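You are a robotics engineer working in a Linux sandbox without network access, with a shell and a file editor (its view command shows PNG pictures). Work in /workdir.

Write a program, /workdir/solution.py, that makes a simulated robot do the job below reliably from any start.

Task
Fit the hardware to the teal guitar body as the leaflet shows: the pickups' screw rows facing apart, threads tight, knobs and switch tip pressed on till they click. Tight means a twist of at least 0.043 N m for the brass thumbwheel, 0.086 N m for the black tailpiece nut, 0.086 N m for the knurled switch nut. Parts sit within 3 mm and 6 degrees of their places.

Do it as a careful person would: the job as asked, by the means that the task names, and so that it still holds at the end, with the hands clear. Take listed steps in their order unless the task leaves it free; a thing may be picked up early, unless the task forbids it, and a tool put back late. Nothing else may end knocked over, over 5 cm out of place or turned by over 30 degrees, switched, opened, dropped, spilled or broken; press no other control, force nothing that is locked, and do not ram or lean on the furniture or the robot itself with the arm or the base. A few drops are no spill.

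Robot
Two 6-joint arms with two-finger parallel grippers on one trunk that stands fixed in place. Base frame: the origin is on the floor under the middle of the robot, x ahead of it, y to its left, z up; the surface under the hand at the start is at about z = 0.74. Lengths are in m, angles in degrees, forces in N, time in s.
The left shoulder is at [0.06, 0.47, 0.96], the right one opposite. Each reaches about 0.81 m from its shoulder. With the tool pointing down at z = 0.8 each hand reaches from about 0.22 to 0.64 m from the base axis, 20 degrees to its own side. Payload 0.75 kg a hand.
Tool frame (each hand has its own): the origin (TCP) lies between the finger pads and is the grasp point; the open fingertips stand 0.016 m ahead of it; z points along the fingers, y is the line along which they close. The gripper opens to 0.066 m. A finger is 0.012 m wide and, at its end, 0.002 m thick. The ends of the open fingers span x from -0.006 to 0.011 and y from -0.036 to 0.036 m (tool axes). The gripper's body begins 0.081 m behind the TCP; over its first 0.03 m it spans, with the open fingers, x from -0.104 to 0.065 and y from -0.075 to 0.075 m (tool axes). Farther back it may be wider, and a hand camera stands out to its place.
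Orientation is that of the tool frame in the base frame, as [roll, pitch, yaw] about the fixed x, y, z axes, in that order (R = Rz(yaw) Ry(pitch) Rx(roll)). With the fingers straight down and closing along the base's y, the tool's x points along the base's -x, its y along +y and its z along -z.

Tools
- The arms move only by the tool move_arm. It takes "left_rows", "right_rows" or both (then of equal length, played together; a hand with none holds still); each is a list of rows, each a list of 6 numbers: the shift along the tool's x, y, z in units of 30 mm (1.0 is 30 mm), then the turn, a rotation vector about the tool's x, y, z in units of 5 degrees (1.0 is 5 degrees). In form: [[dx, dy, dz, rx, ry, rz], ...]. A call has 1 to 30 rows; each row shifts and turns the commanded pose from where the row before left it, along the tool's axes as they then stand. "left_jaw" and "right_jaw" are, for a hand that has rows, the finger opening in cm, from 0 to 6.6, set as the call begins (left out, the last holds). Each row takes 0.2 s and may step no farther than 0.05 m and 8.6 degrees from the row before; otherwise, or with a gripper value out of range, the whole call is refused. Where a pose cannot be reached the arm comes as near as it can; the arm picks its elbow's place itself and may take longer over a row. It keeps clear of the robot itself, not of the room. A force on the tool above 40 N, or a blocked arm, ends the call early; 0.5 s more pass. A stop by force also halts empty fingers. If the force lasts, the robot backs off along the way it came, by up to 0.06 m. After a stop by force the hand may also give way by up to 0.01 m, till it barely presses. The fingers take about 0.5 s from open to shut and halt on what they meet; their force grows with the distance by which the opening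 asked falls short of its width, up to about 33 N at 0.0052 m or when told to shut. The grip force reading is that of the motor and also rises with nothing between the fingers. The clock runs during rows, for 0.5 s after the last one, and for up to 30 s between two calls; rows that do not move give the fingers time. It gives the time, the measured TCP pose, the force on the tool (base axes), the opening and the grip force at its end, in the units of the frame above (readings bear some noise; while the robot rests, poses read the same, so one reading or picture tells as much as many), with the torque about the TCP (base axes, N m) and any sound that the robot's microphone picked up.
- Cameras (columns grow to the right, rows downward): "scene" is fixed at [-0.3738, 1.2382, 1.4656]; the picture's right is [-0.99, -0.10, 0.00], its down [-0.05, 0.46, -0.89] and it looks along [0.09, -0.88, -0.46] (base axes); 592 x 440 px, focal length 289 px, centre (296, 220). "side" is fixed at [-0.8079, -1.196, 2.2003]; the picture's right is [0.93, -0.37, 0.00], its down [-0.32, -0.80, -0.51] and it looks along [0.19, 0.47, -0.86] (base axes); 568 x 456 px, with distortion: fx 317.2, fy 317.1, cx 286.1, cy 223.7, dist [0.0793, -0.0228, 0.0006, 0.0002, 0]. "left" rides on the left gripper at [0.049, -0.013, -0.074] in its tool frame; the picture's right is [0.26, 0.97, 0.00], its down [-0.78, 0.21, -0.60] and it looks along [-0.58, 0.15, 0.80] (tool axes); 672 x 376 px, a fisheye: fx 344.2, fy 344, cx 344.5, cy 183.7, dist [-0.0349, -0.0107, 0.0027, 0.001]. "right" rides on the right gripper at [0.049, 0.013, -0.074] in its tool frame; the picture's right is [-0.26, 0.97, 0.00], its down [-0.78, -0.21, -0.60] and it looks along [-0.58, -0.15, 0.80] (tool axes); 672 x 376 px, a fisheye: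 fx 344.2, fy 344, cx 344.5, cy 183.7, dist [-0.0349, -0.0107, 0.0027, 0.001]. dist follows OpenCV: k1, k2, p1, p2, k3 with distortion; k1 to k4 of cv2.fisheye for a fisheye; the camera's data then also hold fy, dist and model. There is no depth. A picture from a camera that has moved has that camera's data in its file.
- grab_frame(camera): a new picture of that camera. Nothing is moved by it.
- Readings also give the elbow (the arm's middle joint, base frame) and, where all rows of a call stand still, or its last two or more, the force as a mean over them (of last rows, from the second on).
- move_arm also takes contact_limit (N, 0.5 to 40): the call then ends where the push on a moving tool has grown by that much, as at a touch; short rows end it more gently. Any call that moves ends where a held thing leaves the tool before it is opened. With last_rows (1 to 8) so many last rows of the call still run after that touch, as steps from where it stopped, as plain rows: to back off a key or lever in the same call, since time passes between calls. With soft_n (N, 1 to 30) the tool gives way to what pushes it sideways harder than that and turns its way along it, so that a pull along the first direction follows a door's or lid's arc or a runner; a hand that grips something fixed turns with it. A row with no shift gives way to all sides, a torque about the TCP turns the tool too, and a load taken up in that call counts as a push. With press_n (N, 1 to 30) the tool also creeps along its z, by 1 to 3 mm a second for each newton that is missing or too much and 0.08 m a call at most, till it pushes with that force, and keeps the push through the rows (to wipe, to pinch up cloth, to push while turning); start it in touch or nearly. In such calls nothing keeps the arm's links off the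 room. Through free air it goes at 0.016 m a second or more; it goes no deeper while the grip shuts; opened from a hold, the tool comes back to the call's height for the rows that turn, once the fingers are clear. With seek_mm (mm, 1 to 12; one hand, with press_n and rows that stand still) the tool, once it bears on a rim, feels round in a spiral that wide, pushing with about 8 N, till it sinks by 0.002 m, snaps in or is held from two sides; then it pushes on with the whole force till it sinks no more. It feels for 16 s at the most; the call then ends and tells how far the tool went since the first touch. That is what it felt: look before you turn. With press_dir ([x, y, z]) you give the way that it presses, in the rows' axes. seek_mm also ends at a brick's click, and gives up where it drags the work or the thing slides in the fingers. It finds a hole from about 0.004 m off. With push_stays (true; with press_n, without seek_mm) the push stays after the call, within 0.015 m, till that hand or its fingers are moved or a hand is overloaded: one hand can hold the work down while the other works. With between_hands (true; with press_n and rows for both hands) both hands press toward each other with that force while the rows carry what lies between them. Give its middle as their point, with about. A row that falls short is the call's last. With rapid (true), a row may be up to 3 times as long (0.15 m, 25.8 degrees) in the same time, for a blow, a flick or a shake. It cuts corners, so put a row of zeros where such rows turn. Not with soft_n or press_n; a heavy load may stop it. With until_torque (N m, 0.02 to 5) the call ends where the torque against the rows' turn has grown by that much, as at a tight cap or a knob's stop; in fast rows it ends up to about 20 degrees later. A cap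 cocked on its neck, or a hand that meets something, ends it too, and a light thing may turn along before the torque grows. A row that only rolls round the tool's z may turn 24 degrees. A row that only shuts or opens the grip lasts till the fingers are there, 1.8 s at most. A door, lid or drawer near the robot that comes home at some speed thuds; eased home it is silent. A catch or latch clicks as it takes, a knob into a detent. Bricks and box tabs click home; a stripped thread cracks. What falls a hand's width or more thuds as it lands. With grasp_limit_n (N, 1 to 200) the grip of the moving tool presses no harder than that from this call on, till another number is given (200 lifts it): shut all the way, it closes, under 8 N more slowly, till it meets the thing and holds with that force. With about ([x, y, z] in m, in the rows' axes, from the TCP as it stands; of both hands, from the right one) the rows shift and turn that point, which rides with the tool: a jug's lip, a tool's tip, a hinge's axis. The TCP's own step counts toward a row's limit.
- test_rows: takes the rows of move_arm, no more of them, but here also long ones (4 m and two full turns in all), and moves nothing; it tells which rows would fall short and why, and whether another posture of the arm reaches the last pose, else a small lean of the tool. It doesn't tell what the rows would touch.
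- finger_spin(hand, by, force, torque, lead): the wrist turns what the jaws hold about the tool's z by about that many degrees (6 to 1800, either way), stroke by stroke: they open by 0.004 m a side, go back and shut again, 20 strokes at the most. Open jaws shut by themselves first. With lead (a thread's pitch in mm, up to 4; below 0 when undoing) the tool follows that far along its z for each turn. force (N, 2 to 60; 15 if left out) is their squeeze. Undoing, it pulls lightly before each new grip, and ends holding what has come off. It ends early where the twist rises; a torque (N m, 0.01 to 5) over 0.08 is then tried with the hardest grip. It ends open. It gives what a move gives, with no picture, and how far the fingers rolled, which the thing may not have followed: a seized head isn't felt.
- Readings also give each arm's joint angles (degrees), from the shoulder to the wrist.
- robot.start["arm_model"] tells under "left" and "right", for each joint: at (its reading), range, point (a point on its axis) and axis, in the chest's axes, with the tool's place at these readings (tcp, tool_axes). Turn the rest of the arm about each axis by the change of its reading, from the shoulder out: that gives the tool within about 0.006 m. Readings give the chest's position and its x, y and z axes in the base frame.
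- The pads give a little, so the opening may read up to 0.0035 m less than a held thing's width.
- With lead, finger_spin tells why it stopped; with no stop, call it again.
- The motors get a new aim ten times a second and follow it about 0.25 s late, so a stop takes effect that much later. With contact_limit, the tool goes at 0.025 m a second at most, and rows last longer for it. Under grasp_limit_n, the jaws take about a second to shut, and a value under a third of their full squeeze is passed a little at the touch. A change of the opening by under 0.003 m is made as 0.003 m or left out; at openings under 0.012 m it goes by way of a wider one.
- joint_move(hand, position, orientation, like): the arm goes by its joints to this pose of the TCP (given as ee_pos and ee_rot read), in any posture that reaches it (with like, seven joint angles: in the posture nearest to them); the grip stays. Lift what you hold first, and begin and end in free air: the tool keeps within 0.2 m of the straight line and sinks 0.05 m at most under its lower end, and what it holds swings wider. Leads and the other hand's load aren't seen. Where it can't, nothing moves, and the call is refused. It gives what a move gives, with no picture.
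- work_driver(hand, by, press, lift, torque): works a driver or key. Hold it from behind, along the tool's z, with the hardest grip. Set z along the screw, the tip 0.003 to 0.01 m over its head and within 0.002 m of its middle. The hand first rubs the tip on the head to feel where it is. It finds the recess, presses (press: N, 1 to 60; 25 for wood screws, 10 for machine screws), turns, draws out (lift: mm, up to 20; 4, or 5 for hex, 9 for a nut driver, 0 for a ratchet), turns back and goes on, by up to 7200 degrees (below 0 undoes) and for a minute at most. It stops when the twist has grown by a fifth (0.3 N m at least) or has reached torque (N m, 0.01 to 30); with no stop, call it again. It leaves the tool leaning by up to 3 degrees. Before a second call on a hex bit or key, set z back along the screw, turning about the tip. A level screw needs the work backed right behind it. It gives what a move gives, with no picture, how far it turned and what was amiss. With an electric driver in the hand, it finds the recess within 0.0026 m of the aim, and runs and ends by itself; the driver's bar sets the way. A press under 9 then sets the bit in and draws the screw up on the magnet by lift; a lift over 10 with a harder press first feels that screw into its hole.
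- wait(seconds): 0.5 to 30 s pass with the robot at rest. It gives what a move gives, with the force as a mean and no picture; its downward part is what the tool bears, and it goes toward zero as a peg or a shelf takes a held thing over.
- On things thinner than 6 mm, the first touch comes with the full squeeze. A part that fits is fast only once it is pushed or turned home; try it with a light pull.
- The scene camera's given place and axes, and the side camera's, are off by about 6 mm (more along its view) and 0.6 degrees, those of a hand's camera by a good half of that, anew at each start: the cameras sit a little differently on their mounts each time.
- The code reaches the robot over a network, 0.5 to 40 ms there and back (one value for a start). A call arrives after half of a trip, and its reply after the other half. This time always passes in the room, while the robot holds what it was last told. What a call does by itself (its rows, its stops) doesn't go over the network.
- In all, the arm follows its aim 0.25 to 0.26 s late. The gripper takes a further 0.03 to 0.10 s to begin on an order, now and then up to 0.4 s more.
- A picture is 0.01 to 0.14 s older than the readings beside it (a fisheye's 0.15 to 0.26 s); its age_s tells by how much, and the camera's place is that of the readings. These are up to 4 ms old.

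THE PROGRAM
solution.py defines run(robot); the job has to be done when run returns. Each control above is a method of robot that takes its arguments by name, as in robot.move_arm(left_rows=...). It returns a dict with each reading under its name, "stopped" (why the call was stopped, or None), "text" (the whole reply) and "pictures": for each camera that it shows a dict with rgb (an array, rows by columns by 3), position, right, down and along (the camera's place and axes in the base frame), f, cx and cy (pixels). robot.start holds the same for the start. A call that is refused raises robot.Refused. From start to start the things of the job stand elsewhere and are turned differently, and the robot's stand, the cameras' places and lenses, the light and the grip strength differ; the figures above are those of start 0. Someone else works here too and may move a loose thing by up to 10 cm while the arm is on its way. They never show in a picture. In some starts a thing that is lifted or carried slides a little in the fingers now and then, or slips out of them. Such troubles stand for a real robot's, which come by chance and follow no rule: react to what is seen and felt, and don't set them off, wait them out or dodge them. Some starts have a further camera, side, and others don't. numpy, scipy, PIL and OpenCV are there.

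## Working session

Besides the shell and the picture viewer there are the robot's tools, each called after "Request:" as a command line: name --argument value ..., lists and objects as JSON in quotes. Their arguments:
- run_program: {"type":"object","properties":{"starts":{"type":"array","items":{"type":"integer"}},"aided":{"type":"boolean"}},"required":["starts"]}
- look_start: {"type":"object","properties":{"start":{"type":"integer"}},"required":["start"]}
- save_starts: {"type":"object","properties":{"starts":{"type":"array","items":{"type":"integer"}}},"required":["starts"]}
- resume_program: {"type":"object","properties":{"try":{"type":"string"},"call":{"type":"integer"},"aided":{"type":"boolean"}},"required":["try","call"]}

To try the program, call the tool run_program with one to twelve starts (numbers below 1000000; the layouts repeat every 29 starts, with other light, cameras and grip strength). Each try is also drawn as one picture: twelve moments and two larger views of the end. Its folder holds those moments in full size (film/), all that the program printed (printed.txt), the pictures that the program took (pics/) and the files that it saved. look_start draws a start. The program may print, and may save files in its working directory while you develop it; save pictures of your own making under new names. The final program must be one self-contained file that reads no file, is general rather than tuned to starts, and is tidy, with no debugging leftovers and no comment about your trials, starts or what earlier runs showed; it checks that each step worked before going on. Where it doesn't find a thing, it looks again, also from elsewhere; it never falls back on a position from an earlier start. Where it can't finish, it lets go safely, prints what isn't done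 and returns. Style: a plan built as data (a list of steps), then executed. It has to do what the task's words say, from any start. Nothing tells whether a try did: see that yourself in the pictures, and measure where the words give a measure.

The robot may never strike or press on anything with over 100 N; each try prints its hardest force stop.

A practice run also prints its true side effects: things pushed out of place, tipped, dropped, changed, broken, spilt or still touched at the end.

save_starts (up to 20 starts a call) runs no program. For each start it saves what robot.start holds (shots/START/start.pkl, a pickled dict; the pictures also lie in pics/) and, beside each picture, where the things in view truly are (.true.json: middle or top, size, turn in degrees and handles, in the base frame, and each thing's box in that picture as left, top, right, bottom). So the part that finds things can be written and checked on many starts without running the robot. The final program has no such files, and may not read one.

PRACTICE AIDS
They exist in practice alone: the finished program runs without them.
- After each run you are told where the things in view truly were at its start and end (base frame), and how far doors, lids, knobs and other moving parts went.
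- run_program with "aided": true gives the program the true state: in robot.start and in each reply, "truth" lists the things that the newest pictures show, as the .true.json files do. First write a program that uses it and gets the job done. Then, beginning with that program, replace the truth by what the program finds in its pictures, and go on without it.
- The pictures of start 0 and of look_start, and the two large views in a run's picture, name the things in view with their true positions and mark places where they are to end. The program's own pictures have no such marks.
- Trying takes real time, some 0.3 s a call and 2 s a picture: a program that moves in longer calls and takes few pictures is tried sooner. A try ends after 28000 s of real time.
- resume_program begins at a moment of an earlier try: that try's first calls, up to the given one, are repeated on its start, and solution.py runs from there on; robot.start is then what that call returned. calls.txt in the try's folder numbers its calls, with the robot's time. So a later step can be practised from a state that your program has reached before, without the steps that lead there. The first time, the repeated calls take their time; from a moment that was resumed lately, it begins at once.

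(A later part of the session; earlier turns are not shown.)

View /tmp/m2.png

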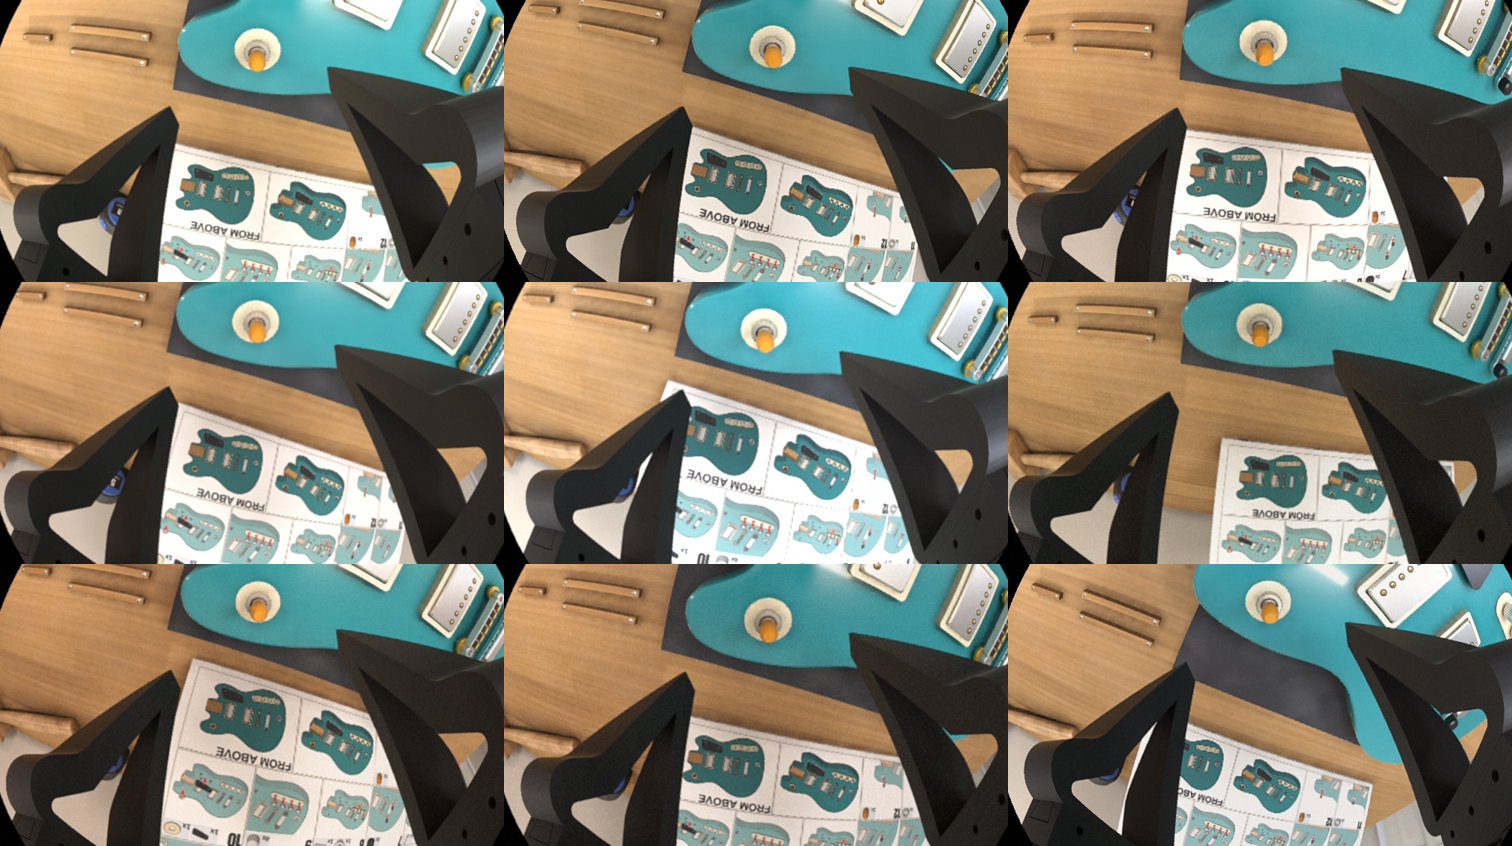

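View /tmp/m1.png

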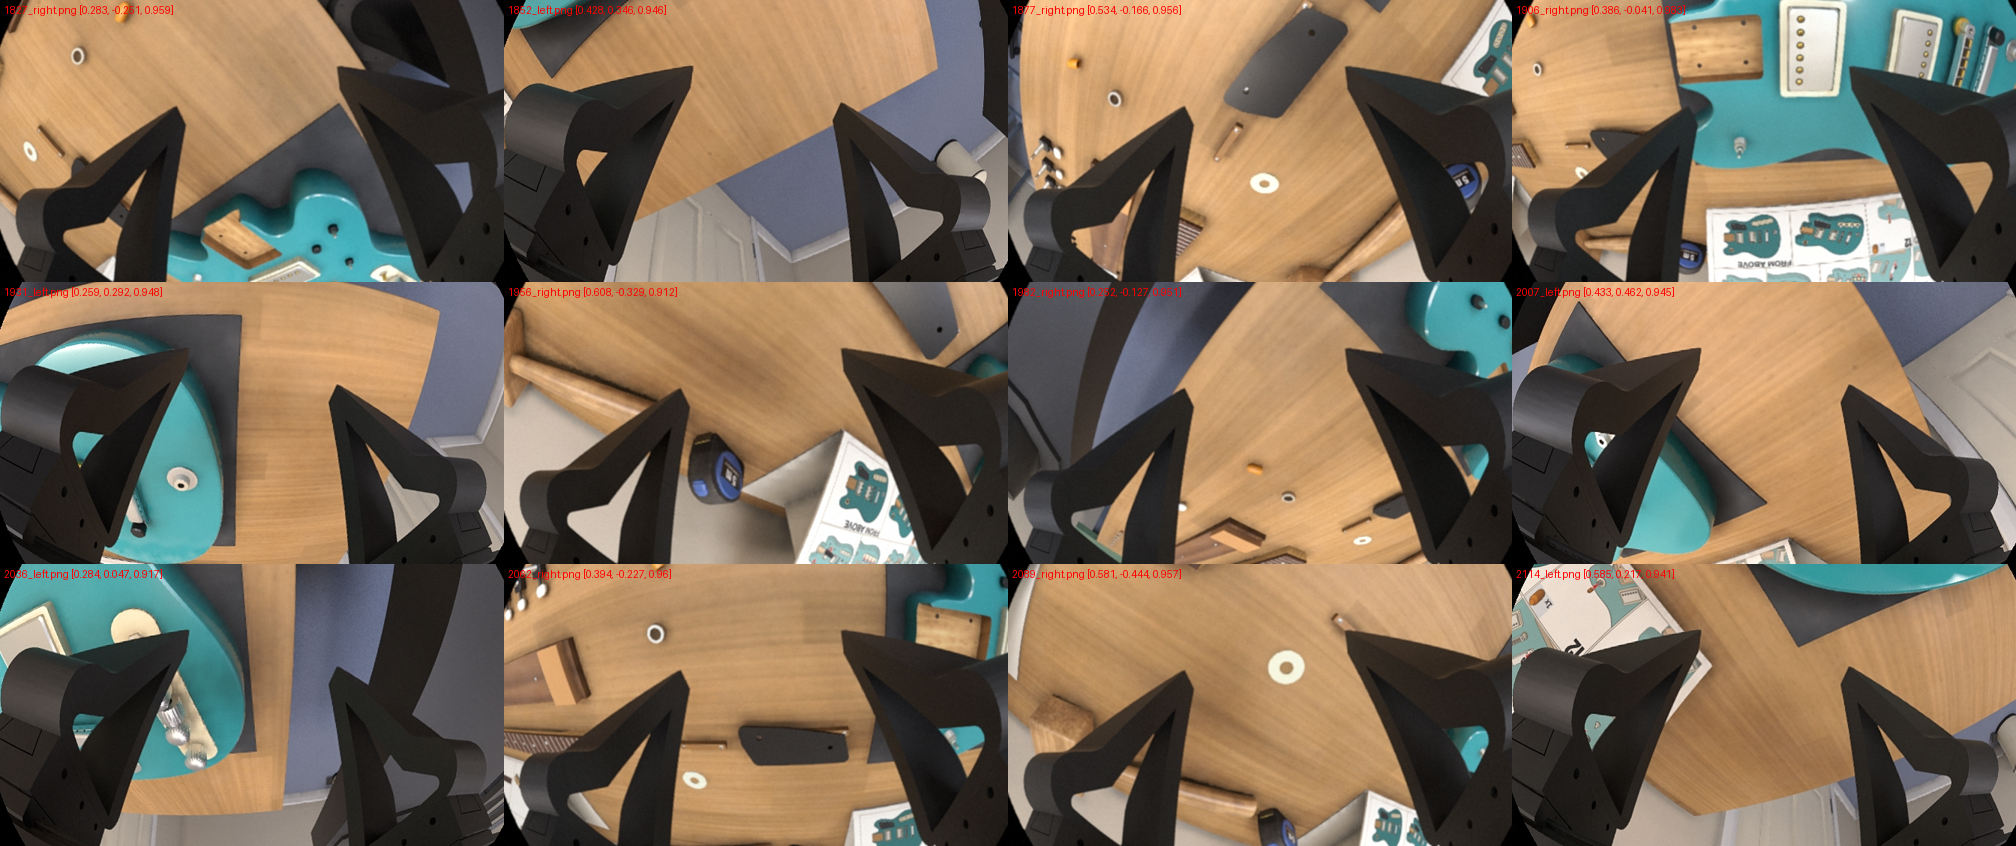

